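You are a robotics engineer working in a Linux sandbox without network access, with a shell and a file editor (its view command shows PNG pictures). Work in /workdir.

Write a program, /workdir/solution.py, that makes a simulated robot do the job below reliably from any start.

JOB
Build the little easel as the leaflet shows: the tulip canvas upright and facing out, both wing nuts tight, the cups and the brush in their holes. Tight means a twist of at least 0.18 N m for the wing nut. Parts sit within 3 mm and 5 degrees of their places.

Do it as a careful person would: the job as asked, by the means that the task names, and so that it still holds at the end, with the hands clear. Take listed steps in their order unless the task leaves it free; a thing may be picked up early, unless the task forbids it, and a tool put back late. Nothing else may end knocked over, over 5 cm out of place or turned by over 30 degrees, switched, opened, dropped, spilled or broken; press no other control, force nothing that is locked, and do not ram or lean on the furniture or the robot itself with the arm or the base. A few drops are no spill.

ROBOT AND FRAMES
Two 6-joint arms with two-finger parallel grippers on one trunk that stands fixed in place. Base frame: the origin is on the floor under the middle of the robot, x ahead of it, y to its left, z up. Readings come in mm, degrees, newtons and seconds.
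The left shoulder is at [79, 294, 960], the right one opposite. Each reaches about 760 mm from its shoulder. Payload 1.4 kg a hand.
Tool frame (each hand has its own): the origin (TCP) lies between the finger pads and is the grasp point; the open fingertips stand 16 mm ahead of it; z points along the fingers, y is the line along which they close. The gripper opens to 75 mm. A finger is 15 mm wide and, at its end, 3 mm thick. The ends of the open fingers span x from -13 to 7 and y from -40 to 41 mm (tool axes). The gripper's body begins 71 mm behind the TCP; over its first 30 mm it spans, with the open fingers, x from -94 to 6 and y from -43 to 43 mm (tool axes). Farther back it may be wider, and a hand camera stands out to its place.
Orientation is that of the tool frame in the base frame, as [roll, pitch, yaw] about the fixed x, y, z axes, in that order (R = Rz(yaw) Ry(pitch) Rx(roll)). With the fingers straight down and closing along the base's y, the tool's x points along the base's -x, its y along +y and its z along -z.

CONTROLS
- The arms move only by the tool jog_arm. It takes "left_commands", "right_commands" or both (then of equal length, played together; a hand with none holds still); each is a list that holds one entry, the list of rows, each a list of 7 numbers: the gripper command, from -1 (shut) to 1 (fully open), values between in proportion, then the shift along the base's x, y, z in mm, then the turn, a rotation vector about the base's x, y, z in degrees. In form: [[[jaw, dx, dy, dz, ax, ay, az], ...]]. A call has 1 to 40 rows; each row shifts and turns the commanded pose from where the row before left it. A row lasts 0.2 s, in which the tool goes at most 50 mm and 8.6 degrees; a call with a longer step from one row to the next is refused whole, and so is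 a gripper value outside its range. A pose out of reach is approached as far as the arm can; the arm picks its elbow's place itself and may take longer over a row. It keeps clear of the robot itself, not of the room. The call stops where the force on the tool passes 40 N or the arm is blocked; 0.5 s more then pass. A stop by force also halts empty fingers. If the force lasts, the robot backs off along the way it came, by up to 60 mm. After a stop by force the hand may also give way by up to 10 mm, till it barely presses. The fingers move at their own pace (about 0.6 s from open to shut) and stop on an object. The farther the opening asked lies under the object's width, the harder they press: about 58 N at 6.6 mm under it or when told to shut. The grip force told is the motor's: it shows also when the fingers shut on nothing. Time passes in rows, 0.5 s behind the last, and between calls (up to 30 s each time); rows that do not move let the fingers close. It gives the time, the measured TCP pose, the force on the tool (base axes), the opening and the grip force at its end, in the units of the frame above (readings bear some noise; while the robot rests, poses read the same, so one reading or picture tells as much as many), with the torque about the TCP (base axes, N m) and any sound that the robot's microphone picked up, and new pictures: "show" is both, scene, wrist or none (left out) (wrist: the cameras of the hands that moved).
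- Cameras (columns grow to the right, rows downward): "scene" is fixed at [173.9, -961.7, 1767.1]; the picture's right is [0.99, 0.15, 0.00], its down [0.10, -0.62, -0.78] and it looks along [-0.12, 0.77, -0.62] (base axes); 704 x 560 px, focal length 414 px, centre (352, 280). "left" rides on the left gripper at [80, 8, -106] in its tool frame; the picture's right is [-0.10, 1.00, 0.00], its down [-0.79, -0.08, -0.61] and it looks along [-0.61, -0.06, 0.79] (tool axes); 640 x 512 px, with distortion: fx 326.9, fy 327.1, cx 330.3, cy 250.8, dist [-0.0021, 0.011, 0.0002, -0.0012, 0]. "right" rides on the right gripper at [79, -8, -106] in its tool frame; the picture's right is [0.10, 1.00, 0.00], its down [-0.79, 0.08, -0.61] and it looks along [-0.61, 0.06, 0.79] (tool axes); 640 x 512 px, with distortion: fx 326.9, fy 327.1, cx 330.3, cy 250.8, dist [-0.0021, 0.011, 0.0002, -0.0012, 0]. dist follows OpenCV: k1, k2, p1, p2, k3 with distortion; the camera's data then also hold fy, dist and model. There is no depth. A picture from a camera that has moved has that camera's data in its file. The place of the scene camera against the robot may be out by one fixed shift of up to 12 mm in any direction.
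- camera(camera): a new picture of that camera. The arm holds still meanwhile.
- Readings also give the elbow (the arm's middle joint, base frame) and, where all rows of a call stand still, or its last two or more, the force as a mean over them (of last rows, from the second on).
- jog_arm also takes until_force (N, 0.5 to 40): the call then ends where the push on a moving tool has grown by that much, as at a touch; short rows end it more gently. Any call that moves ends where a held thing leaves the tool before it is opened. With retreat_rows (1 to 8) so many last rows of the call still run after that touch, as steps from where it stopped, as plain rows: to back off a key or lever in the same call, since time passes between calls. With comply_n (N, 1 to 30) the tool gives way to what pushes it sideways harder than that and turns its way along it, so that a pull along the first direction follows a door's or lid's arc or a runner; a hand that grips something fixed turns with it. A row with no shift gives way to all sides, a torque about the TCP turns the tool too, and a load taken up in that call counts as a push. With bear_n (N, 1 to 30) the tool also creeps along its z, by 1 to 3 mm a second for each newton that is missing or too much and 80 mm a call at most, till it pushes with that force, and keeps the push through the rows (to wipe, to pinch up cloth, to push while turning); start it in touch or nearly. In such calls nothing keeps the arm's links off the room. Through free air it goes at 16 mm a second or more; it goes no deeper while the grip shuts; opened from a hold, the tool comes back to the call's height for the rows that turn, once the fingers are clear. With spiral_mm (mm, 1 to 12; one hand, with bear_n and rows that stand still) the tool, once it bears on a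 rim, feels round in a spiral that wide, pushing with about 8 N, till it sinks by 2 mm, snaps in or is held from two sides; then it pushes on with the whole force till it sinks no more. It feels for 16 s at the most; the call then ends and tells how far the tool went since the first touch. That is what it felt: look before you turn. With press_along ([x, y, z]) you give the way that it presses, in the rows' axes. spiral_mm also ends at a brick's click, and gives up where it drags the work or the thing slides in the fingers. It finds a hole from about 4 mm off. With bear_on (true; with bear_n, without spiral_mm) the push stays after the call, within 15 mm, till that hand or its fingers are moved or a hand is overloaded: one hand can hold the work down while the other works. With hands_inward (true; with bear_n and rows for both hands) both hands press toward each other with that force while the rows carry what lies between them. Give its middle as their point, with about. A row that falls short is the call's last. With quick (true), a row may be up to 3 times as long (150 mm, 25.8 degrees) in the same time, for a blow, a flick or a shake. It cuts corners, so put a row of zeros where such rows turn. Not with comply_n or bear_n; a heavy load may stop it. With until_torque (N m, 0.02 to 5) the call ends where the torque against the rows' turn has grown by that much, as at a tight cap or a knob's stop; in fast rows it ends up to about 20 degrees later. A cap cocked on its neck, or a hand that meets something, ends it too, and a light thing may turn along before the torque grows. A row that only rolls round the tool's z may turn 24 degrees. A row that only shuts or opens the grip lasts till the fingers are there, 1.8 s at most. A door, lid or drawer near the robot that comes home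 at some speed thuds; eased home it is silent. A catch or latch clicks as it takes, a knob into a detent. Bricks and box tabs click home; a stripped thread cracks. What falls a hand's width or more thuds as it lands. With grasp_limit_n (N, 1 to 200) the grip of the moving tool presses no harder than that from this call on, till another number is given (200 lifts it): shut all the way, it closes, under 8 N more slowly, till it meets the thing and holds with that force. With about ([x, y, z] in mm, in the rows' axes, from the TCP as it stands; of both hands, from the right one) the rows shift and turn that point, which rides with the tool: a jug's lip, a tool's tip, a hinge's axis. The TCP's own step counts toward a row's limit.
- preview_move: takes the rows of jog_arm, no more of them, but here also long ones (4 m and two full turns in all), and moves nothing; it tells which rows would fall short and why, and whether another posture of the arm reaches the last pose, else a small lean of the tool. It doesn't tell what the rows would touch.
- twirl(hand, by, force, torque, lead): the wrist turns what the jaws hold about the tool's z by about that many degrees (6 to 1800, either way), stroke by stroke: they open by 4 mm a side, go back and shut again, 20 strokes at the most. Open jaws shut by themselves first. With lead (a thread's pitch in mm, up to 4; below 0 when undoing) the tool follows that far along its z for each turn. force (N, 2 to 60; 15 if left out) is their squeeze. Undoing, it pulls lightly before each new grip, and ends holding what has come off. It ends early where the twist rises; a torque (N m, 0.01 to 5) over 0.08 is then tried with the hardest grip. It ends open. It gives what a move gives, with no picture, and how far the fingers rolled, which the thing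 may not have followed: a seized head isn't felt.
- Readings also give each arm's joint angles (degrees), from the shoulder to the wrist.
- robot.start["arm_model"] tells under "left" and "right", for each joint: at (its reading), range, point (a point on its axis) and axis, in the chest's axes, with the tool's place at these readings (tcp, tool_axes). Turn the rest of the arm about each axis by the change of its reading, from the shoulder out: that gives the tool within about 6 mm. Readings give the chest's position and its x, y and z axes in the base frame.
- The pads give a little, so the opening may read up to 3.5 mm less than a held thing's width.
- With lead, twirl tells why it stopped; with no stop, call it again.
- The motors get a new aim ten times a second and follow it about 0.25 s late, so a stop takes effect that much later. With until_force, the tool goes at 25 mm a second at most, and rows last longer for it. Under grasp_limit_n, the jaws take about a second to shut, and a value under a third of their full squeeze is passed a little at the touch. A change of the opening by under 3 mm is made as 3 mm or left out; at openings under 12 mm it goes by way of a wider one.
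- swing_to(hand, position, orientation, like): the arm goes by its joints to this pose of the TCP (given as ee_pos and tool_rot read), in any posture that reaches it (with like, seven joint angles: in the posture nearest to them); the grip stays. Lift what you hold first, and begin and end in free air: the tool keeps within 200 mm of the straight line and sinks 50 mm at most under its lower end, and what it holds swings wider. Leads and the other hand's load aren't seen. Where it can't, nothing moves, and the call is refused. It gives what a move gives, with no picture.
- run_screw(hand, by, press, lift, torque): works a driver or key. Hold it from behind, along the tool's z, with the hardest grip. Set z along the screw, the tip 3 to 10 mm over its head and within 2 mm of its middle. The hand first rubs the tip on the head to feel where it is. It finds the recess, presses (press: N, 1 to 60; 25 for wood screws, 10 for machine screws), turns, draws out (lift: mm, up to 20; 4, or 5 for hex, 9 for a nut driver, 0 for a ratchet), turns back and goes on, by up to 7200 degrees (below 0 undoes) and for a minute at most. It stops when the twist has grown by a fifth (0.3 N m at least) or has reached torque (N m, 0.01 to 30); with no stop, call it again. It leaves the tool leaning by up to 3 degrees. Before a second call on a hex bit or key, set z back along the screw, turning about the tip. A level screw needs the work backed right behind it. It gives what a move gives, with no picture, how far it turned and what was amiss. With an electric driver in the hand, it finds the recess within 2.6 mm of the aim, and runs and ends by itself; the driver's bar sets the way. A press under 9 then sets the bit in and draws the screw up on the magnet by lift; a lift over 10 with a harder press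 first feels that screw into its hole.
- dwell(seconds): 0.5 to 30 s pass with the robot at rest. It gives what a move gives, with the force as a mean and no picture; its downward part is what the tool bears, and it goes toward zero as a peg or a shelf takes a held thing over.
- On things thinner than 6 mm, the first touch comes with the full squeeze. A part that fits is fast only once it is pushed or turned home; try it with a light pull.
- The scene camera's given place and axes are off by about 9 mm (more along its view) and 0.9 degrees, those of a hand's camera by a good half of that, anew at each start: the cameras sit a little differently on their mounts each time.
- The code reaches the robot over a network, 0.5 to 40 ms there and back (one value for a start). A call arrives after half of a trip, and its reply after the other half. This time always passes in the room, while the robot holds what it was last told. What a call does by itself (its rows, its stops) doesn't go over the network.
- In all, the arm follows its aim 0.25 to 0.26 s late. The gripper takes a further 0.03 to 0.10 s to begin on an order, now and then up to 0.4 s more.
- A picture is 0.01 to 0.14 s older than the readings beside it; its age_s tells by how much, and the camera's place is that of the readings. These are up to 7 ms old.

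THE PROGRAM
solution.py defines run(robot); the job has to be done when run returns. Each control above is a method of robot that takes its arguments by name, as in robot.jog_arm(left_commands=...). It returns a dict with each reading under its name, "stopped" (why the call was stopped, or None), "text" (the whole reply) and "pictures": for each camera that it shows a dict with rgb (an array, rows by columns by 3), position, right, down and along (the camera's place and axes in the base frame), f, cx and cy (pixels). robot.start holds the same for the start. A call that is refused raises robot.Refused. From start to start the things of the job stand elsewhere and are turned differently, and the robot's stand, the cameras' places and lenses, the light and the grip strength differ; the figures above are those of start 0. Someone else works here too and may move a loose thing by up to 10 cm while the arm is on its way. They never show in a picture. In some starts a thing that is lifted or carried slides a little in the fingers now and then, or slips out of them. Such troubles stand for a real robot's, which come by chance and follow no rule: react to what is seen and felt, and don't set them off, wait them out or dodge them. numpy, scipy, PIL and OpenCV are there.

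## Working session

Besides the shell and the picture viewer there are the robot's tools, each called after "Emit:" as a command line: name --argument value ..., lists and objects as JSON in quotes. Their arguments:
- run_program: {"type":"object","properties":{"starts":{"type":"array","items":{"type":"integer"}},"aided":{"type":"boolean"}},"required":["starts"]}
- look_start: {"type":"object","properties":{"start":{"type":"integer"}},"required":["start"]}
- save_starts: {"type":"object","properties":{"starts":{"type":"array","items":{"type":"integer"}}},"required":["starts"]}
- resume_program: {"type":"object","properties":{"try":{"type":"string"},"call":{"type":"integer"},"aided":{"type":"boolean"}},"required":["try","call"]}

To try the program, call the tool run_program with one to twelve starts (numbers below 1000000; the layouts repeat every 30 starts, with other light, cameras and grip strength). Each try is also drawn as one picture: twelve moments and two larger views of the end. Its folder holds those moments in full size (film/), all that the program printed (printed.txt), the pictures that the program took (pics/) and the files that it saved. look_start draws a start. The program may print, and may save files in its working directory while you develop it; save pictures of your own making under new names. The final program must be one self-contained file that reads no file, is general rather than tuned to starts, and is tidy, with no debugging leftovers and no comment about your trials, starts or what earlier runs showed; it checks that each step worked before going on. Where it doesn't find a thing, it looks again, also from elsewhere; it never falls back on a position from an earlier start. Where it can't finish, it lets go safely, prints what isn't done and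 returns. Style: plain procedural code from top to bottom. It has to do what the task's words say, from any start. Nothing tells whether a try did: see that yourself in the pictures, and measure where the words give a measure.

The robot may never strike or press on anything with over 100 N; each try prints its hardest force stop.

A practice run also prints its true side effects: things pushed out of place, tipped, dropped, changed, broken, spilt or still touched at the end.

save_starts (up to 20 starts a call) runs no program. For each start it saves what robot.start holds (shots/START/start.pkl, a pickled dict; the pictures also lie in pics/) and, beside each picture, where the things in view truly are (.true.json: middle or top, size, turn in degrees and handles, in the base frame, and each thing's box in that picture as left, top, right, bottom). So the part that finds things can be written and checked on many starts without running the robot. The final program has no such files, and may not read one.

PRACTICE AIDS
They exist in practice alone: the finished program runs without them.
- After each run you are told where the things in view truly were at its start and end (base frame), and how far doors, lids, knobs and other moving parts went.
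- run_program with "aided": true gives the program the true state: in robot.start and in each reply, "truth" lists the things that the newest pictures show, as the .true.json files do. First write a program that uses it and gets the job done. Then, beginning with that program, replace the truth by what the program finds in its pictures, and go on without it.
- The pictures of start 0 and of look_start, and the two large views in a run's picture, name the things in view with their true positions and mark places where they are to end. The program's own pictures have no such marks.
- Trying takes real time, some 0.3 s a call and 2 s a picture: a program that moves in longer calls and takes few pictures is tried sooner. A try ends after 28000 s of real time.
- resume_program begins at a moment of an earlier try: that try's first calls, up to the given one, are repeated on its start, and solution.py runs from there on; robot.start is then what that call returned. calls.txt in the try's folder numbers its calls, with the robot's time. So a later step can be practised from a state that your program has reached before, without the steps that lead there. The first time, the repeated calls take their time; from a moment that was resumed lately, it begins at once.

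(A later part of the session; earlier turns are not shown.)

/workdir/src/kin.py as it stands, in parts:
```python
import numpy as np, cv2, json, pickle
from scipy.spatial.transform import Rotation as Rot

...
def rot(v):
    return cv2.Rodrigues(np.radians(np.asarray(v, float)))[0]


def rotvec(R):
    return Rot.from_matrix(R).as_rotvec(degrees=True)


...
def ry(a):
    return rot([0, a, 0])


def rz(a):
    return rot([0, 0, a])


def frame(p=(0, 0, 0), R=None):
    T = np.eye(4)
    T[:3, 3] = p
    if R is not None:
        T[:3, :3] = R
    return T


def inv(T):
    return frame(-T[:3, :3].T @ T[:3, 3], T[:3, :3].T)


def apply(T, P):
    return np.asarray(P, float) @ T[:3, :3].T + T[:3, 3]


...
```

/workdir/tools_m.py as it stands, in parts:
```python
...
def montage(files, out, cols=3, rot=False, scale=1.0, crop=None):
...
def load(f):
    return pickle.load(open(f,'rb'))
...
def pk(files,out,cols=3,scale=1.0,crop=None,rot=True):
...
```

Emit:
run_program --starts '[2]' --aided true

```text
start 2: the program ran to its end; ended at 81 s after 80 calls; force stops 0; side effects: none; picture: runs/008_start2/film.png
truly, at the start (base frame, mm): easel base middle [481.0, 126.0, 753.0], turned -96.0 degrees; canvas ledge middle [424.0, -215.0, 753.0], turned 100.0 degrees; tulip canvas middle [525.0, 360.0, 790.0], turned -90.0 degrees; canvas clamp middle [466.0, 399.0, 746.0], turned -97.0 degrees; easel crossbar middle [299.0, -39.0, 746.0], turned 96.0 degrees; red paintbrush middle [515.0, -80.0, 809.0], turned -90.0 degrees; easel upright middle [350.0, 413.0, 748.0], turned 92.0 degrees; ledge peg middle [321.0, 227.0, 747.0], turned -172.0 degrees; washer middle [515.0, -135.0, 757.0], turned -90.0 degrees; dipper cup middle [302.0, -261.0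, 761.0], turned 36.0 degrees; easel upright middle [247.0, 428.0, 748.0], turned 97.0 degrees; ledge peg middle [352.0, -31.0, 747.0], turned -35.0 degrees; washer middle [515.0, -180.0, 757.0], turned -90.0 degrees; wing nut middle [325.0, -195.0, 748.0], turned 15.0 degrees; wing nut middle [603.0, -105.0, 748.0], turned -168.0 degrees; leaflet middle [707.0, 182.0, 873.0], turned -91.0 degrees
truly, at the end (base frame, mm): easel base middle [481.0, 126.0, 753.0], turned -96.0 degrees; canvas ledge middle [424.0, -215.0, 753.0], turned 100.0 degrees; tulip canvas middle [525.0, 360.0, 790.0], turned -90.0 degrees; canvas clamp middle [466.0, 399.0, 746.0], turned -97.0 degrees; easel crossbar middle [299.0, -39.0, 746.0], turned 96.0 degrees; red paintbrush middle [515.0, -80.0, 809.0], turned -90.0 degrees; easel upright middle [350.0, 413.0, 748.0], turned 92.0 degrees; ledge peg middle [321.0, 227.0, 747.0], turned -172.0 degrees; washer middle [515.0, -135.0, 757.0], turned -90.0 degrees; dipper cup middle [302.0, -261.0, 761.0], turned 36.0 degrees; easel upright middle [247.0, 428.0, 748.0], turned 97.0 degrees; ledge peg middle [352.0, -31.0, 747.0], turned -35.0 degrees; washer middle [515.0, -180.0, 757.0], turned -90.0 degrees; dipper cup middle [664.0, -71.0, 761.0], turned -162.0 degrees; wing nut middle [325.0, -195.0, 748.0], turned 15.0 degrees; wing nut middle [603.0, -105.0, 748.0], turned -168.0 degrees
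```

```bash
cd /workdir; grep -v -E "^(right_|chest|left_el|left_j)" runs/008_start2/log.txt | cut -c1-200; python3 -c "
from tools_m import *
pk(sorted(glob.glob('runs/008_start2/*grip.pkl')),'tmp/a.png',4,1.0,(80,0,580,400),rot=True)
pk(sorted(glob.glob('runs/008_start2/*base.pkl')),'tmp/b.png',3,0.8)
"
```

```text
travel left [300. 330. 950.] err [-0.3  1.1  1.3] [0.3 0.1 0.3] [ -6.   3. 108.  69.  90.  -6.]
travel right [ 300. -170.  880.] err [ 2.4 -0.7  2.1] [ 0.2 -0.2  0. ] [ 25.  13. 113.  54.  90.  25.]
travel left [ 330.1   17.7 1007.9] err [1.2 0.5 0.4] [-0.3 -0.2 -0. ] [ 23.   4. 122.   1.  24.  -1.]
travel right [ 300. -170.  880.] err [ 0.8 -1.  -1.3] [-0.1 -0.1 -0.3] [ 25.  13. 113.  54.  90.  25.]
travel right [ 300. -170.  880.] err [-0.6  0.9 -0.9] [ 0.   0.2 -0.1] [ 36.  10. 117.  53.  90. -54.]
travel right [ 300. -170.  880.] err [-0.1  0.2  0.3] [ 0.1 -0.   0. ] [ 36.  10. 117.  53.  90. -54.]
travel right [ 300. -170.  880.] err [-1.  -1.3 -0.7] [-0.3  0.  -0.2] [ 38.   3. 125.  52.  90. -97.]
travel right [ 300. -170.  880.] err [-2.4 -0.4  0.3] [-0.1  0.1  0.7] [ 19.   6. 122.  52.  90.  79.]
travel left [ 305.2  117.  1015.3] err [-1.9 -2.1 -2. ] [ 0.   0.1 -0.4] [  8. -13. 129.  32.  18. -50.]
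travel right [300. -50. 950.] err [ 2.7  0.4 -1.8] [-0.2  0.4 -0.3] [ 21.  -3. 149. -30.  23. -24.]
travel right [300. -50. 950.] err [0.1 0.6 0.9] [ 0.1 -0.2 -0.1] [ 21.  -3. 149. -30.  23. -24.]
travel right [ 250. -400.  950.] err [-2.5  1.6 -0.8] [0.4 0.  0.1] [-23.  -3. 115.  69.  90. -23.]
travel left [250. 330. 900.] err [ 2.2 -1.9  0.3] [-0.  -0.1 -0.5] [ -7.  -5. 128.  57.  90.  -7.]
1 75.0
travel right [ 250. -400.  900.] err [ 1.4 -0.3  1.2] [ 0.  -0.3  0.1] [-23.  -1. 124.  57.  90. -23.]
1 75.0
0.5 56.1
0.5 56.1
0 38.1
0 38.1
-0.3 26.1
-0.3 26.1
-0.6 15.0
-0.6 15.0
-0.8 8.1
-0.8 8.1
-1 0.0
-1 0.0
travel left [436.2 130.7 850. ] err [ 0.4 -0.4  2.1] [ 0.3 -0.2 -0.3] [22. 46. 71. 64. 90. 16.]
travel left [436.2 130.7 800. ] err [ 0.3 -2.9  0.1] [-0.  -0.1 -0.1] [22. 49. 76. 55. 90. 16.]
!! stopped in row 6 (left hand): the force on the tool changed by as much as was asked; the commanded pose now lies on the row's line, as far along as the tool got []
time: 74.6
left_ee_pos: [434.8, 130.4, 783.0]
left_tool_rot: [179.9, -0.3, 174.0]
left_force: [-0.5, -0.1, 1.0]
left_ft_torque: [0.03, 0.04, -0.02]
left_opening: 71.1
left_gripper_force: 0.1
left joints allow a turn about the tool's z of: [140.0, -100.0]
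stopped in row 6 (left hand): the force on the tool changed by as much as was asked; the commanded pose now lies on the row's line, as far along as the tool got
time: 76.4
left_ee_pos: [435.6, 130.4, 782.0]
left_tool_rot: [-179.9, 0.0, 174.2]
left_force: [0.7, -1.0, -0.2]
left_mean force: [1.18, -0.55, 0.55]
left_ft_torque: [0.02, 0.08, 0.01]
left_opening: 0.0
left_gripper_force: 41.9
left joints allow a turn about the tool's z of: [140.0, -100.0]
time: 78.9
left_ee_pos: [375.9, 134.1, 778.3]
left_tool_rot: [179.5, -0.3, 174.2]
left_force: [5.3, -2.6, -1.9]
left_ft_torque: [0.03, -0.01, -0.04]
left_opening: 0.0
left_gripper_force: 41.3
left joints allow a turn about the tool's z of: [140.0, -100.0]
```

View /workdir/tmp/a.png

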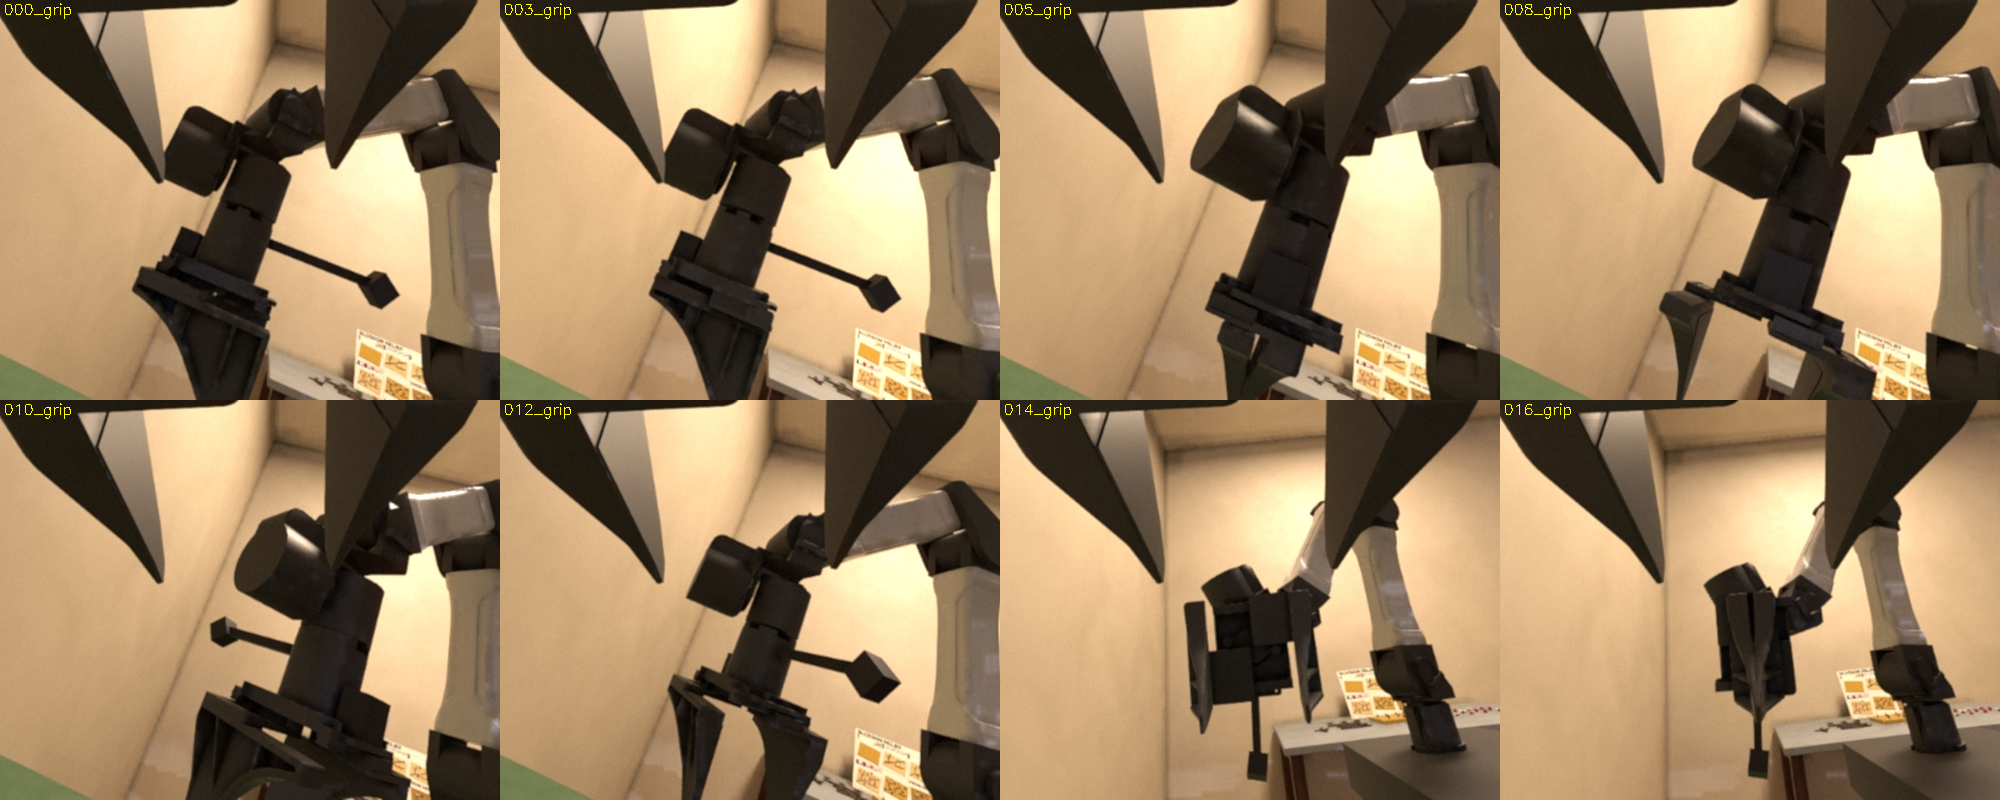

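View /workdir/tmp/b.png

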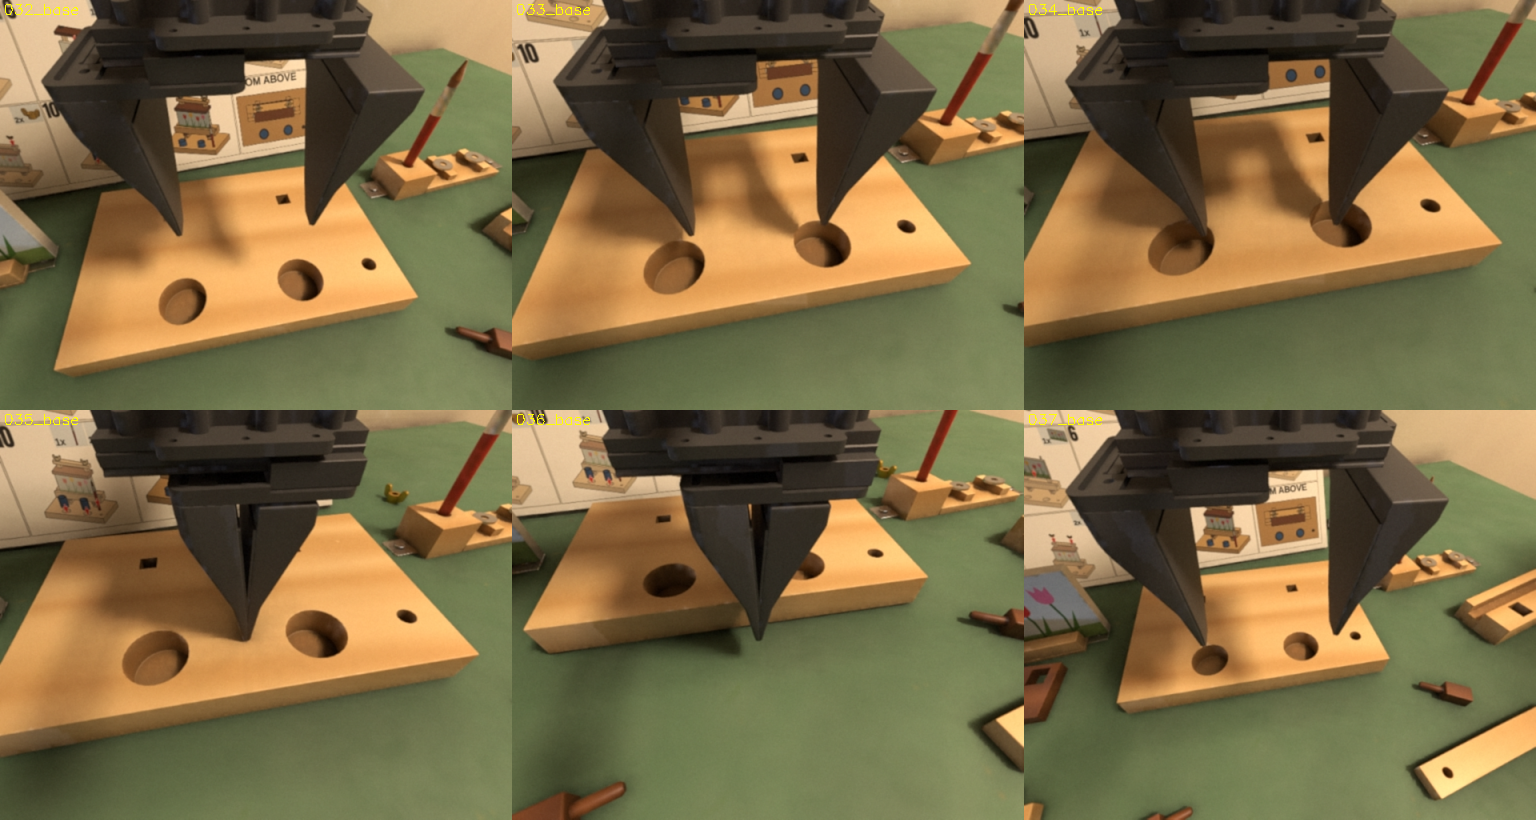

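```bash
cd /workdir; cat > tmp/rect.py <<'EOF'
exec(open('src/kin.py').read())
from tools_m import *
d=load('runs/008_start2/032_base.pkl'); p=d['pic']
K=np.array([[p['f'],0,p['cx']],[0,p['fy'],p['cy']],[0,0,1]])
uv=np.array([[54,368],[100,193],[337,166],[417,296]])/0.8; uv=np.array([639,511])-uv
obj=np.array([[-125,-80,26],[-125,80,26],[125,80,26],[125,-80,26.]])
ok,rv,tv=cv2.solvePnP(obj,uv,K,p['dist'],flags=cv2.SOLVEPNP_IPPE)
g=np.stack(np.meshgrid(np.arange(-135,135,.25),np.arange(90,-90,-.25),[26.]),-1).reshape(-1,3)
m=cv2.projectPoints(g,rv,tv,K,p['dist'])[0].reshape(720,1080,2).astype(np.float32)
im=cv2.remap(p['rgb'][:,:,::-1],m[...,0],m[...,1],cv2.INTER_CUBIC)
for x in range(-130,131,10): cv2.line(im,((x+135)*4,0),((x+135)*4,720 if x%50==0 else 10),(255,255,255),1)
for y in range(-80,81,10): cv2.line(im,(0,(90-y)*4),(1080 if y%50==0 else 10,(90-y)*4),(255,255,255),1)
cv2.imwrite('tmp/a.png',im)
Tcb=frame(tv.ravel(),cv2.Rodrigues(rv)[0]); Twb=frame([481,126,740],rz(-96))
Twc=Twb@inv(Tcb); Rg=np.array([p['right'],p['down'],p['along']]).T
print(Twc[:3,3]-p['position'],rotvec(Twc[:3,:3]@Rg.T))
EOF
python3 - <<'EOF'
import sys; sys.path.insert(0,'/workdir'); exec(open('/workdir/tmp/rect.py').read())
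EOF
```

```text
[ -78.07519592   28.86545396 -264.05431198] [-162.47327417   25.97514788   61.46974664]
```

View /workdir/tmp/a.png

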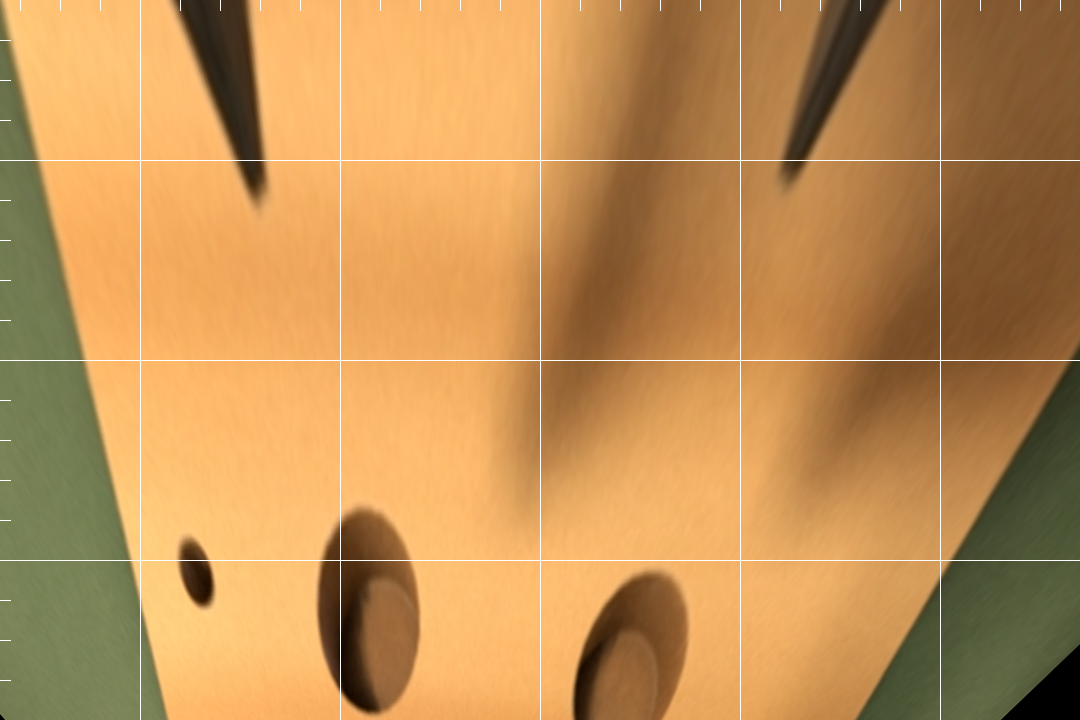

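```bash
cd /workdir; cat > src/vis.py <<'EOF'


def unit(v):
    v = np.asarray(v, float)
    return v / (np.linalg.norm(v, axis=-1, keepdims=True) + 1e-12)


def solid(points):
    """A convex body: its corners and its bounding planes."""
    points = np.asarray(points, float)
    hull = ConvexHull(points)
    return {'corners': points[hull.vertices], 'planes': np.unique(hull.equations.round(4), axis=0)}


def outline(corners, closed=True):
    corners = np.asarray(corners, float)
    count = len(corners) if closed else len(corners) - 1
    return {'lines': [(corners[i], corners[(i + 1) % len(corners)]) for i in range(count)]}


def window(x0, x1, y0, y1, z):
    return outline([(x0, y0, z), (x1, y0, z), (x1, y1, z), (x0, y1, z)])


def block(x0, x1, y0, y1, z0, z1):
    posts = [(np.array([x, y, z0], float), np.array([x, y, z1], float)) for x in (x0, x1) for y in (y0, y1)]
    return {'solids': [solid([p for post in posts for p in post])],
            'lines': window(x0, x1, y0, y1, z0)['lines'] + window(x0, x1, y0, y1, z1)['lines'] + posts}


def circle(centre, axis, radius, count):
    u = unit(np.cross(axis, [0.6, 0.8, 0] if abs(axis[2]) > 0.5 else [0, 0, 1]))
    v = np.cross(unit(axis), u)
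    a = np.arange(count)[:, None] * 2 * np.pi / count
    return np.asarray(centre, float) + radius * (np.cos(a) * u + np.sin(a) * v), np.cos(a) * v - np.sin(a) * u


def ring(centre, radius, axis=(0, 0, 1)):
    return {'rings': [(centre, axis, radius)]}


def rod(a, b, radius, ends=(0, 1)):
    a, b = np.asarray(a, float), np.asarray(b, float)
    axis = unit(b - a)
    return {'solids': [solid(np.vstack([circle(c, axis, radius, 14)[0] for c in (a, b)]))],
            'rings': [((a, b)[i], axis, radius) for i in ends], 'rods': [(a, b, radius)]}


def shape(step, *pieces):
    """Joins pieces into a model and samples its edges every step mm."""
    model = {key: [x for piece in pieces for x in piece.get(key, [])] for key in ('solids', 'lines', 'rings', 'rods')}
    points, tangents, ids = [], [], []
    for a, b in model['lines']:
        length = np.linalg.norm(b - a)
        margin = min(1.5, 0.3 * length)
        t = np.linspace(margin, length - margin, int(np.clip(length / step, 4, 30)))[:, None]
        points.append(a + t * unit(b - a))
        tangents.append(unit(b - a) + 0 * t)
    for centre, axis, radius in model['rings']:
        p, t = circle(centre, axis, radius, int(np.clip(6.3 * radius / step, 16, 48)))
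        points.append(p)
        tangents.append(t)
    model['ids'] = np.concatenate([np.full(len(p), i) for i, p in enumerate(points)])
    model.update(points=np.vstack(points), tangents=np.vstack(tangents), step=step)
    return model


def hidden(points, eye, solids, margin):
    """Which points a solid (grown by margin) hides from the eye; all in the solids' frame."""
    out = np.zeros(len(points), bool)
    for body in solids:
        n, d = body['planes'][:, :3], body['planes'][:, 3] - margin
        start = eye @ n.T + d
        rate = (points - eye) @ n.T
        rate[np.abs(rate) < 1e-9] = 1e-9
        t = -start / rate
        enter = np.where(rate < 0, t, 0).max(1)
        leave = np.where(rate > 0, t, 1).min(1)
        out |= np.maximum(enter, 0) < np.minimum(leave, 1)
    return out


def project(view, P):
    x, y = P[..., 0] / np.maximum(P[..., 2], 1), P[..., 1] / np.maximum(P[..., 2], 1)
    k1, k2, p1, p2, k3 = view['dist']
    r2 = np.minimum(x * x + y * y, 3)
    g = 1 + r2 * (k1 + r2 * (k2 + r2 * k3))
    return np.stack([view['cx'] + view['fx'] * (x * g + 2 * p1 * x * y + p2 * (r2 + 2 * x * x)),
                     view['cy'] + view['fy'] * (y * g + 2 * p2 * x * y + p1 * (r2 + 2 * y * y))], -1)


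def sample(image, uv):
    flat = uv.reshape(-1, 2).astype(np.float32)
    size = len(flat)
    flat = np.vstack([flat, np.zeros((-size % 1000, 2), np.float32)]).reshape(-1, 1000, 2)
    out = cv2.remap(image, flat, None, cv2.INTER_LINEAR, borderMode=cv2.BORDER_REPLICATE)
    return out.reshape(-1, *image.shape[2:])[:size].reshape(*uv.shape[:-1], *image.shape[2:])


def make_view(picture):
    rgb = np.asarray(picture['rgb'], np.float32)
    smooth = cv2.GaussianBlur(rgb, (0, 0), 0.7)
    light = (smooth / 255) ** GAMMA
    level = cv2.GaussianBlur(light.mean(2), (0, 0), 2.5)[..., None] + 0.16 ** GAMMA
    gx = cv2.Scharr(light, -1, 1, 0) / 32 / level / GAMMA
    gy = cv2.Scharr(light, -1, 0, 1) / 32 / level / GAMMA
    return {'rgb': smooth, 'gx': gx, 'gy': gy, 'fx': picture['f'], 'fy': picture.get('fy', picture['f']),
            'cx': picture['cx'], 'cy': picture['cy'], 'dist': picture.get('dist', np.zeros(5)),
            'blocked': np.zeros(rgb.shape[:2], np.uint8)}


def contour(view, model, C, others=()):
    """The model's visible edge points and tangents (model frame) for its pose C in the camera's frame."""
    eye = inv(C)[:3, 3]
    points, tangents, ids = [model['points']], [model['tangents']], [model['ids']]
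    for k, (a, b, radius) in enumerate(model['rods']):
        axis, length = unit(b - a), np.linalg.norm(b - a)
        away = (eye - a) - axis * ((eye - a) @ axis)
        c = min(radius / (np.linalg.norm(away) + 1e-9), 1)
        t = np.linspace(1, length - 1, int(np.clip(length / model['step'], 5, 30)))[:, None]
        for sign in (-1, 1):
            points.append(a + t * axis + radius * (c * unit(away) + sign * np.sqrt(1 - c * c) * np.cross(axis, unit(away))))
            tangents.append(axis + 0 * t)
            ids.append(np.full(len(t), 1000 + 2 * k + (sign > 0)))
    points, tangents, ids = np.vstack(points), np.vstack(tangents), np.concatenate(ids)
    P = apply(C, points)
    uv = project(view, P)
    height, width = view['blocked'].shape
    keep = (P[:, 2] > 20) & (uv > 4).all(1) & (uv < [width - 5, height - 5]).all(1)
    keep &= np.linalg.norm(np.cross(tangents, unit(points - eye)), axis=1) > 0.2
    keep[keep] = ~hidden(points[keep], eye, model['solids'], -0.15)
    for other, D in others:
        back = inv(D)
        keep[keep] = ~hidden(apply(back, P[keep]), back[:3, 3], other['solids'], -0.15)
    keep[keep] = view['blocked'][uv[keep, 1].astype(int), uv[keep, 0].astype(int)] == 0
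    return points[keep], tangents[keep], ids[keep]


def image_edges(view, C, points, tangents):
    uv = project(view, apply(C, points))
    along = unit(project(view, apply(C, points + 0.2 * tangents)) - uv)
    return uv, np.stack([-along[:, 1], along[:, 0]], 1)


def strength(view, uv, normal):
    gx, gy = sample(view['gx'], uv), sample(view['gy'], uv)
    nx, ny = normal[..., :1], normal[..., 1:]
    across = np.sqrt(((gx * nx + gy * ny) ** 2).mean(-1))
    along = np.sqrt(((gy * nx - gx * ny) ** 2).mean(-1))
    return across, along


def find_edges(view, uv, normal, reach):
    """For each point the offsets (px) and weights of the picture's edges along its normal."""
    s = np.arange(-reach - 1, reach + 1.01, 1.0)
    across, along = strength(view, uv[:, None] + s[:, None] * normal[:, None], normal[:, None])
    a, b, c = across[:, :-2], across[:, 1:-1], across[:, 2:]
    peak = (b > a) & (b >= c) & (b > 1.5 * along[:, 1:-1])
    offsets = s[1:-1] + np.clip(0.5 * (a - c) / np.minimum(a - 2 * b + c, -1e-9), -0.5, 0.5)
    return offsets, peak * np.clip((b - 0.012) / 0.07, 0, 1)


def slope(view, C, points, normal):
    """How the points' offsets along their normals change with a shift (mm) and turn (deg) in the model's frame."""
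    P = apply(C, points)
    gx, gy = view['fx'] * normal[:, 0] / P[:, 2], view['fy'] * normal[:, 1] / P[:, 2]
    g = np.stack([gx, gy, -(gx * P[:, 0] + gy * P[:, 1]) / P[:, 2]], 1) @ C[:3, :3]
    return np.hstack([g, np.radians(np.cross(points, g))])


def twist(x):
    return frame(x[:3], rot(x[3:]))


def untwist(T):
    return np.concatenate([T[:3, 3], rotvec(T[:3, :3])])


def best_shift(view, model, C, reach, others=()):
    """Moves the model across the picture by up to reach px to where its edges find most support."""
    points, tangents, _ = contour(view, model, C, others)
    if len(points) < 8:
        return C
    pick = slice(None, None, max(1, len(points) // 150))
    uv, normal = image_edges(view, C, points[pick], tangents[pick])
    s = np.arange(-reach, reach + 0.1, 1.5)
    shifts = np.stack(np.meshgrid(s, s), -1).reshape(-1, 2)
    across, along = strength(view, uv + shifts[:, None], normal)
    score = np.clip(across - along, 0, 0.1).mean(1) * (1 - 0.15 * (shifts ** 2).sum(1) / reach ** 2)
    du, dv = shifts[score.argmax()]
    middle = apply(C, points.mean(0))
    goal = middle + np.array([du / view['fx'], dv / view['fy'], 0]) * middle[2]
    axis = np.cross(unit(middle), unit(goal))
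    return frame(R=rot(np.degrees(axis))) @ C


def fit(view, model, C, spread, others=(), widths=(4, 2.5, 1.5, 1, 0.8), prior=None):
    """Fits the model's pose in the camera's frame to the picture's edges; spread is the prior's (mm, deg)."""
    prior = C if prior is None else prior
    hold = np.diag(1 / np.square(spread)) if np.ndim(spread) == 1 else spread
    result = {'C': C, 'support': 0.0, 'count': 0, 'info': np.zeros((6, 6))}
    for width in widths:
        points, tangents, ids = contour(view, model, C, others)
        if len(points) < 8:
            return result
        uv, normal = image_edges(view, C, points, tangents)
        offsets, weights = find_edges(view, uv, normal, int(2.5 * width + 1))
        J = slope(view, C, points, normal)
        away = untwist(inv(prior) @ C)
        x = np.zeros(6)
        for _ in range(4):
            w = weights * np.exp(-0.5 * ((offsets - (J @ x)[:, None]) / width) ** 2)
            total = w.sum(1)
            goal = (w * offsets).sum(1) / (total + 1e-9)
            trust = total / (total + 0.3)
            info = (J * trust[:, None]).T @ J / 2.0
            x = np.linalg.solve(info + hold, J.T @ (trust * goal) / 2.0 - hold @ away)
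        C = C @ twist(x)
    near = (np.minimum(2 * weights, 1) * (np.abs(offsets - (J @ x)[:, None]) < 1.3)).max(1)
    return {'C': C, 'support': near.mean(), 'count': len(points), 'info': info,
            'ids': ids, 'miss': goal - J @ x, 'trust': trust, 'J': J, 'points': points}
EOF
sed -i 's/^from scipy.spatial.transform import Rotation as Rot/from scipy.spatial import ConvexHull\nfrom scipy.spatial.transform import Rotation as Rot/; s/^DOWN = /GAMMA = 1.0\nDOWN = /' src/kin.py
cat > dev.py <<'EOF'
import sys,os,glob
os.chdir('/workdir')
for f in ('kin','vis','models'):
    if os.path.exists(f'src/{f}.py'): exec(compile(open(f'src/{f}.py').read(),f'src/{f}.py','exec'))
from tools_m import *
np.set_printoptions(precision=2,suppress=True,linewidth=180)
def campose(p): return frame(p['position'],Rot.from_matrix(np.array([p['right'],p['down'],p['along']]).T).as_matrix())
def draw(view,items,scale=3,crop=None,pad=15,flip=True):
    im=view['rgb'][:,:,::-1].astype(np.uint8); uvs=[]
    for model,C,*o in items:
        pts,_,_=contour(view,model,C,*o); uvs.append(project(view,apply(C,pts)))
    if crop is None:
        a=np.vstack(uvs); crop=(max(0,int(a[:,0].min()-pad)),max(0,int(a[:,1].min()-pad)),int(a[:,0].max()+pad),int(a[:,1].max()+pad))
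    im=im[crop[1]:crop[3],crop[0]:crop[2]]
    if scale>50: scale=scale/max(im.shape[:2])
    im=cv2.resize(im,None,fx=scale,fy=scale,interpolation=cv2.INTER_CUBIC)
    for k,uv in enumerate(uvs):
        for u,v in (uv-crop[:2]+0.5)*scale-0.5: cv2.circle(im,(int(u*8),int(v*8)),8,((255,255,0),(255,0,255),(0,255,0),(0,0,255))[k%4],-1,cv2.LINE_AA,3)
    return np.ascontiguousarray(im[::-1,::-1]) if flip else im
def rectify(view,C,x0,x1,y0,y1,z,s=6,grid=10):
    g=np.stack(np.meshgrid(x0+(np.arange((x1-x0)*s))/s,y1-np.arange((y1-y0)*s)/s,[z]),-1)[:,:,0]
    im=sample(view['rgb'],project(view,apply(C,g)))[:,:,::-1].astype(np.uint8).copy(); ov=im.copy()
    for x in range(int(np.ceil(x0/grid))*grid,x1,grid):
        cv2.line(ov,((x-x0)*s,0),((x-x0)*s,9999),(255,255,255),1); cv2.putText(im,str(x),((x-x0)*s+1,10),0,0.35,(255,255,0),1)
    for y in range(int(np.ceil(y0/grid))*grid,y1,grid):
        cv2.line(ov,(0,(y1-y)*s),(9999,(y1-y)*s),(255,255,255),1); cv2.putText(im,str(y),(0,(y1-y)*s-1),0,0.35,(255,255,0),1)
    return cv2.addWeighted(im,0.75,ov,0.25,0)
EOF
cat > tmp/m1.py <<'EOF'
exec(open('/workdir/dev.py').read())
M=shape(4,block(-125,125,-80,80,0,26))
ims=[]
for f in ['runs/007_start2/000_base.pkl','runs/007_start2/001_base.pkl','runs/008_start2/032_base.pkl','runs/008_start2/037_base.pkl','runs/006_start2/000_arr.pkl']:
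    d=load(f); v=make_view(d['pic']); W=frame([481,126,740],rz(-96)); Tc=campose(d['pic'])
    C=best_shift(v,M,inv(Tc)@W,30); r=fit(v,M,C,[30,30,30,8,8,8],widths=(8,6,4,2.5,1.5,1,.8)); C=r['C']
    Tt=W@inv(C); print(r['support'],Tt[:3,3]-Tc[:3,3],rotvec(Tt[:3,:3]@Tc[:3,:3].T))
    ims.append(draw(v,[(M,C)],600))
    if f.endswith('000_base.pkl'): cv2.imwrite('tmp/b.png',rectify(v,C,-130,130,-85,85,26))
montage(ims,'tmp/a.png',3)
EOF
python3 tmp/m1.py
```

```text
0.8148148148148148 [-12.58  11.26  -2.96] [-0.42 -3.65 -3.67]
1.0 [-16.    -8.55  -1.5 ] [ 0.22 -2.17 -4.53]
0.626994517420308 [ -4.1  -49.95  -7.79] [10.53 -1.37 -2.25]
0.7074019120898093 [  6.13 -36.36   1.66] [ 6.3   0.55 -1.65]
0.9770114942528736 [-10.65   5.94  -3.78] [ 0.12 -3.5  -4.27]
```

View /workdir/tmp/b.png

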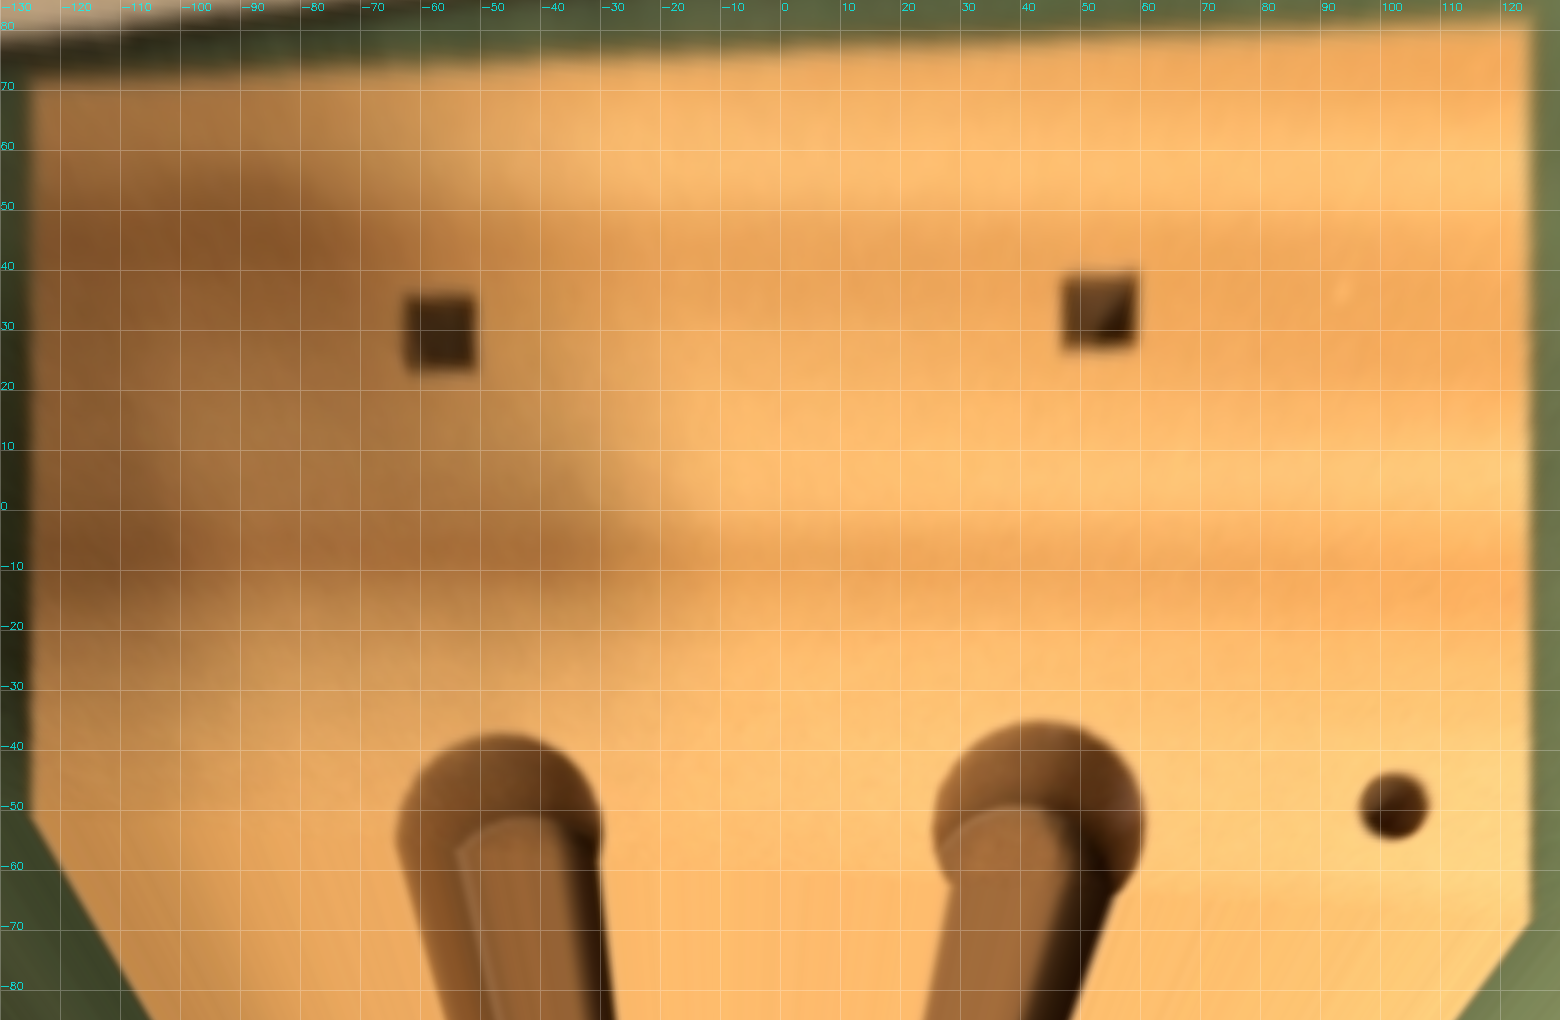

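```bash
cd /workdir; cat > tmp/metro.py <<'EOF'
exec(open('/workdir/dev.py').read())
from scipy.spatial import cKDTree
def finger_mask(v,grow=5):
    r=v['rgb']; s=r.sum(2)+1
    dark=(r.max(2)<110)&((r.max(2)-r.min(2))<0.3*r.max(2)+4)&(r[...,1]<=r[...,0]+1)
    dark[:195]=0
    dark=cv2.morphologyEx(dark.astype(np.uint8),cv2.MORPH_OPEN,np.ones((5,5),np.uint8))
    return cv2.dilate(dark,np.ones((2*grow+1,2*grow+1),np.uint8))
def solve(build,P,free,obs,iters=4,spread=(30,30,30,8,8,8),verbose=True):
    # obs: list of [view,C]
    for it in range(iters):
        M=build(**P); Ms=[build(**{**P,k:P[k]+0.02}) for k in free]
        H=np.eye(len(free))*0.05; g=np.zeros(len(free))
        for o in obs:
            v=o[0]; r=fit(v,M,o[1],o[2] if len(o)>2 else spread,widths=(2.5,1.5,1) if it<2 else (1.2,1)); o[1]=C=r['C']
            if 'ids' not in r: continue
            pts,tg,ids=contour(v,M,C); uv,n=image_edges(v,C,pts,tg)
            off,w=find_edges(v,uv,n,6); w=w*np.exp(-0.5*(off/(2.0 if it<2 else 1.1))**2); t=w.sum(1); goal=(w*off).sum(1)/(t+1e-9); t=t/(t+0.3)
            A=np.zeros((len(pts),len(free)))
            for j,M2 in enumerate(Ms):
                p2,_,i2=contour(v,M2,C); dd,ii=cKDTree(np.c_[p2,i2*10]).query(np.c_[pts,ids*10])
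                A[:,j]=np.where(dd<0.1,((project(v,apply(C,p2[ii]))-uv)*n).sum(1)/0.02,0)
            J=slope(v,C,pts,n); Hc=(J*t[:,None]).T@J+np.diag(2/np.square(o[2] if len(o)>2 else spread)); B=(A*t[:,None]).T@J
            H+=(A*t[:,None]).T@A-B@np.linalg.solve(Hc,B.T); g+=A.T@(t*goal)-B@np.linalg.solve(Hc,J.T@(t*goal))
        dx=np.linalg.solve(H,g)
        for k,d in zip(free,dx): P[k]+=float(d)
    sd=np.sqrt(np.diag(np.linalg.inv(H)))*0.5
    print({k:f'{P[k]:.2f}+-{s:.2f}' for k,s in zip(free,sd)})
    M=build(**P); print('support',[round(fit(o[0],M,o[1],spread,widths=(1,))['support'],2) for o in obs])
    return M
def start(files,M,W,corr=None,reach=30,spread=(30,30,30,8,8,8),widths=(6,4,2.5,1.5,1)):
    obs=[]
    for f in files:
        d=load(f); v=make_view(d['pic']); v['blocked']=finger_mask(v); Tc=campose(d['pic'])
        if corr is None: corr_=frame([-10,5,-3],rot([0,-3.3,-4.2])) if d['cam']=='left' else frame()
        else: corr_=corr
        Tt=frame(Tc[:3,3]+corr_[:3,3],corr_[:3,:3]@Tc[:3,:3])
        C=best_shift(v,M,inv(Tt)@W,reach); r=fit(v,M,C,spread,widths=widths); obs.append([v,r['C']])
    return obs
EOF
cat > tmp/m2.py <<'EOF'
exec(open('/workdir/tmp/metro.py').read())
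def base(mx,my,mw,cx,cy,cr,bx,by,br,L,W,H):
    return shape(3,block(-L,L,-W,W,26-H,26),*[window(s*mx-mw,s*mx+mw,my-mw,my+mw,26) for s in (-1,1)],*[ring((s*cx,cy,26),cr) for s in (-1,1)],ring((bx,by,26),br))
P=dict(mx=55,my=35,mw=6.3,cx=45,cy=-50,cr=17.5,bx=103,by=-50,br=5.7,L=125,W=80,H=26)
fs=['runs/007_start2/001_base.pkl']+sorted(glob.glob('runs/006_start2/*.pkl'))[:6]+sorted(glob.glob('runs/008_start2/*base.pkl'))
for G in (1.0,2.2):
  GAMMA=G
  obs=start(fs,base(**P),frame([481,126,740],rz(-96)))
  M=solve(base,P,[k for k in P if k!='L'],obs)
  for f,o in zip(fs,obs):
    Tc=campose(load(f)['pic']); Tt=frame([481,126,740],rz(-96))@inv(o[1]); 
    if G>2: print(f[-16:],Tt[:3,3]-Tc[:3,3],rotvec(Tt[:3,:3]@Tc[:3,:3].T))
montage([draw(o[0],[(M,o[1])],600) for o in (obs[0],obs[1],obs[7],obs[9])],'tmp/a.png',2)
EOF
python3 tmp/m2.py
```

```text
{'mx': '54.96+-0.04', 'my': '34.78+-0.05', 'mw': '6.01+-0.03', 'cx': '45.02+-0.02', 'cy': '-50.04+-0.04', 'cr': '17.34+-0.01', 'bx': '103.08+-0.04', 'by': '-48.01+-0.05', 'br': '5.35+-0.02', 'W': '79.94+-0.04', 'H': '23.05+-0.07'}
support [np.float64(1.0), np.float64(0.99), np.float64(1.0), np.float64(1.0), np.float64(1.0), np.float64(0.99), np.float64(0.99), np.float64(0.96), np.float64(0.92), np.float64(0.87), np.float64(0.99), np.float64(0.98), np.float64(0.89)]
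{'mx': '55.03+-0.04', 'my': '34.88+-0.05', 'mw': '6.24+-0.03', 'cx': '45.04+-0.02', 'cy': '-50.07+-0.04', 'cr': '17.46+-0.01', 'bx': '103.10+-0.04', 'by': '-48.04+-0.05', 'br': '5.53+-0.02', 'W': '79.94+-0.04', 'H': '22.91+-0.07'}
support [np.float64(1.0), np.float64(0.99), np.float64(1.0), np.float64(1.0), np.float64(1.0), np.float64(0.99), np.float64(0.99), np.float64(0.96), np.float64(0.93), np.float64(0.87), np.float64(0.99), np.float64(0.99), np.float64(0.89)]
rt2/001_base.pkl [-16.3  -10.13  -1.69] [ 0.45 -2.2  -4.54]
art2/000_arr.pkl [-10.91   5.83  -3.68] [ 0.15 -3.55 -4.26]
t2/001_ax0_1.pkl [-11.23   3.24  -4.39] [ 0.19 -3.92 -4.47]
t2/002_ax0_1.pkl [-11.03   3.71  -4.21] [ 0.2  -3.91 -4.43]
t2/003_ax0_1.pkl [-11.14   3.25  -4.48] [ 0.19 -3.92 -4.51]
2/004_ax0_-1.pkl [-10.59   3.49  -4.25] [ 0.19 -3.87 -4.48]
2/005_ax0_-1.pkl [-10.47   4.37  -4.88] [ 0.18 -3.84 -4.38]
rt2/032_base.pkl [-10.7    5.35  -4.29] [-0.66 -3.87 -4.62]
rt2/033_base.pkl [-10.09   5.76  -4.52] [-0.59 -3.87 -4.53]
rt2/034_base.pkl [-10.69   5.    -4.82] [-0.64 -3.89 -4.65]
rt2/035_base.pkl [-10.85   4.84  -4.63] [-0.62 -3.94 -4.67]
rt2/036_base.pkl [-9.97  5.34 -5.11] [-0.62 -3.88 -4.39]
rt2/037_base.pkl [-10.3    5.63  -4.74] [-0.82 -3.98 -4.54]
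```

View /workdir/tmp/a.png

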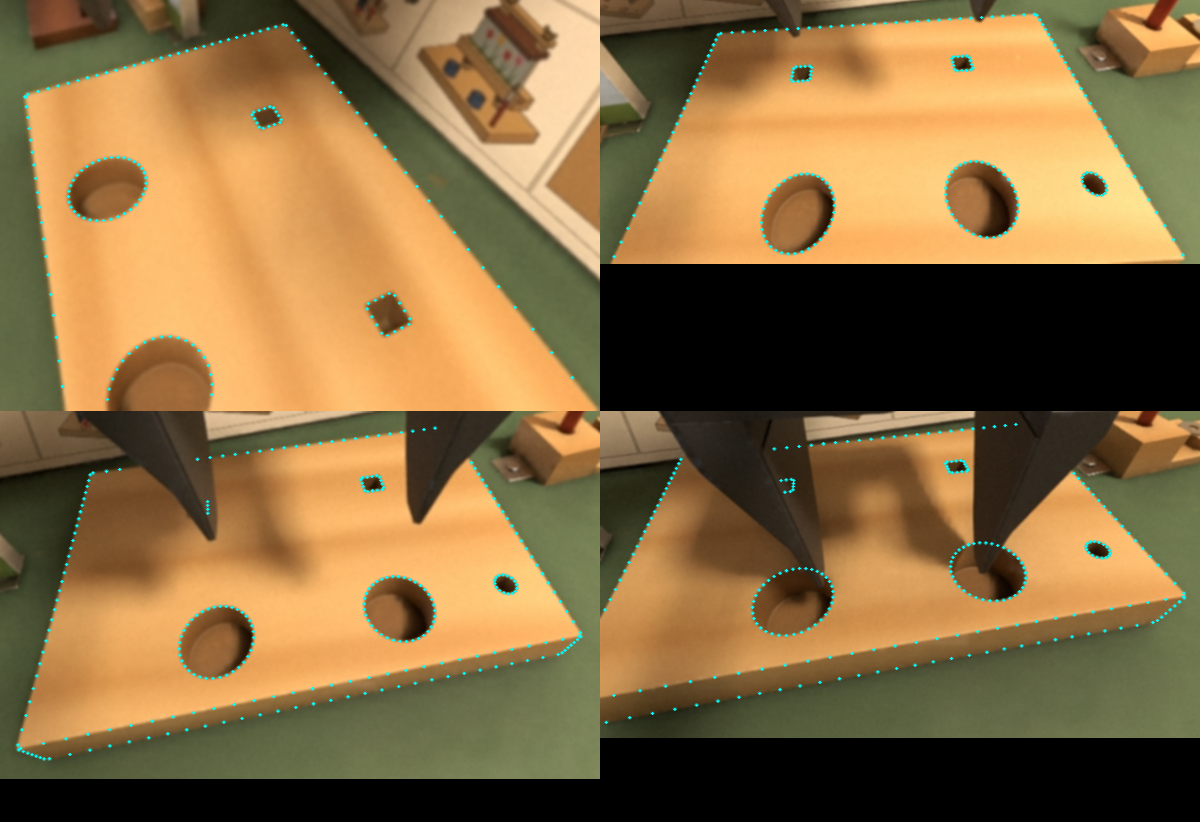

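```bash
cd /workdir; sed -i 's/^GAMMA = 1.0/GAMMA = 2.2/' src/kin.py; cat > tmp/m3.py <<'EOF'
exec(open('/workdir/tmp/metro.py').read())
G=lambda n:sorted(glob.glob(f'runs/007_start2/*{n}*.pkl'))
ims=[]
def upright(tx,ty,tl,fl,ft,fw,px,py,top,sr,end,hz,hr):
    return shape(2,block(-tx,tx,-ty,ty,-tl,0),block(-fw,fw,-fl,fl,0,ft),block(-px,px,-py,py,0,top),rod((0,0,top),(0,0,end),sr,(1,)),ring((0,-py,hz),hr,(0,1,0)),ring((0,py,hz),hr,(0,1,0)))
P=dict(tx=6,ty=6,tl=18,fl=24,ft=8,fw=6,px=8,py=8,top=159,sr=2.5,end=183,hz=22,hr=3.3)
W=frame([350,413,748],rz(92)@ry(90))@frame([0,0,-82.5])
obs=start(G('up1')+G('up2'),upright(**P),W,spread=(8,8,8,1.5,1.5,1.5))
for o in obs:o.append((3,3,3,.5,.5,.5))
M=solve(upright,P,[k for k in P if k not in('px','top')],obs,6)
ims+=[draw(o[0],[(M,o[1])],480) for o in (obs[0],obs[2],obs[3],obs[6])]
def peg(w,h,L,r,s):
    return shape(1,block(-w,w,-L,0,-h,h),rod((0,0,0),(0,s,0),r,(1,)))
P=dict(w=7,h=7,L=22,r=3,s=20)
obs=start(G('peg'),peg(**P),frame([321,227,747],rz(-172))@frame([0,1,0]),spread=(8,8,2,.5,.5,4))
for o in obs:o.append((3,3,1,.3,.3,2))
M=solve(peg,P,[k for k in P if k not in('w',)],obs,6)
ims+=[draw(o[0],[(M,o[1])],380) for o in obs]
def clamp(L,yb,yf,H,hx,hy,mx):
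    return shape(3,block(-L,L,yf,yb,0,H),*[window(s*mx-hx,s*mx+hx,-hy,hy,H) for s in (-1,1)])
P=dict(L=72,yb=14,yf=-42,H=12,hx=8.5,hy=8.5,mx=55)
obs=start(G('clamp'),clamp(**P),frame([466,399,740],rz(-97))@frame([0,14,0]))
M=solve(clamp,P,[k for k in P if k not in('L',)],obs,6)
ims+=[draw(o[0],[(M,o[1])],480) for o in obs]
montage(ims,'tmp/a.png',4)
EOF
python3 tmp/m3.py | sed 's/np.float64//g'
```

```text
{'tx': '5.46+-0.05', 'ty': '5.80+-0.03', 'tl': '18.29+-0.06', 'fl': '23.64+-0.03', 'ft': '7.29+-0.04', 'fw': '7.04+-0.04', 'py': '7.89+-0.02', 'sr': '1.31+-0.04', 'end': '182.44+-0.09', 'hz': '22.16+-0.09', 'hr': '4.23+-0.06'}
support [(0.86), (0.93), (0.91), (0.76), (0.8), (0.84), (0.81), (0.95)]
{'h': '6.82+-0.04', 'L': '22.06+-0.05', 'r': '2.62+-0.03', 's': '20.54+-0.08'}
support [(0.85), (0.89), (0.77), (0.85)]
{'yb': '13.53+-0.07', 'yf': '-42.72+-0.08', 'H': '11.44+-0.11', 'hx': '8.65+-0.05', 'hy': '8.76+-0.05', 'mx': '55.04+-0.06'}
support [(0.98), (0.99), (0.97), (0.97)]
```

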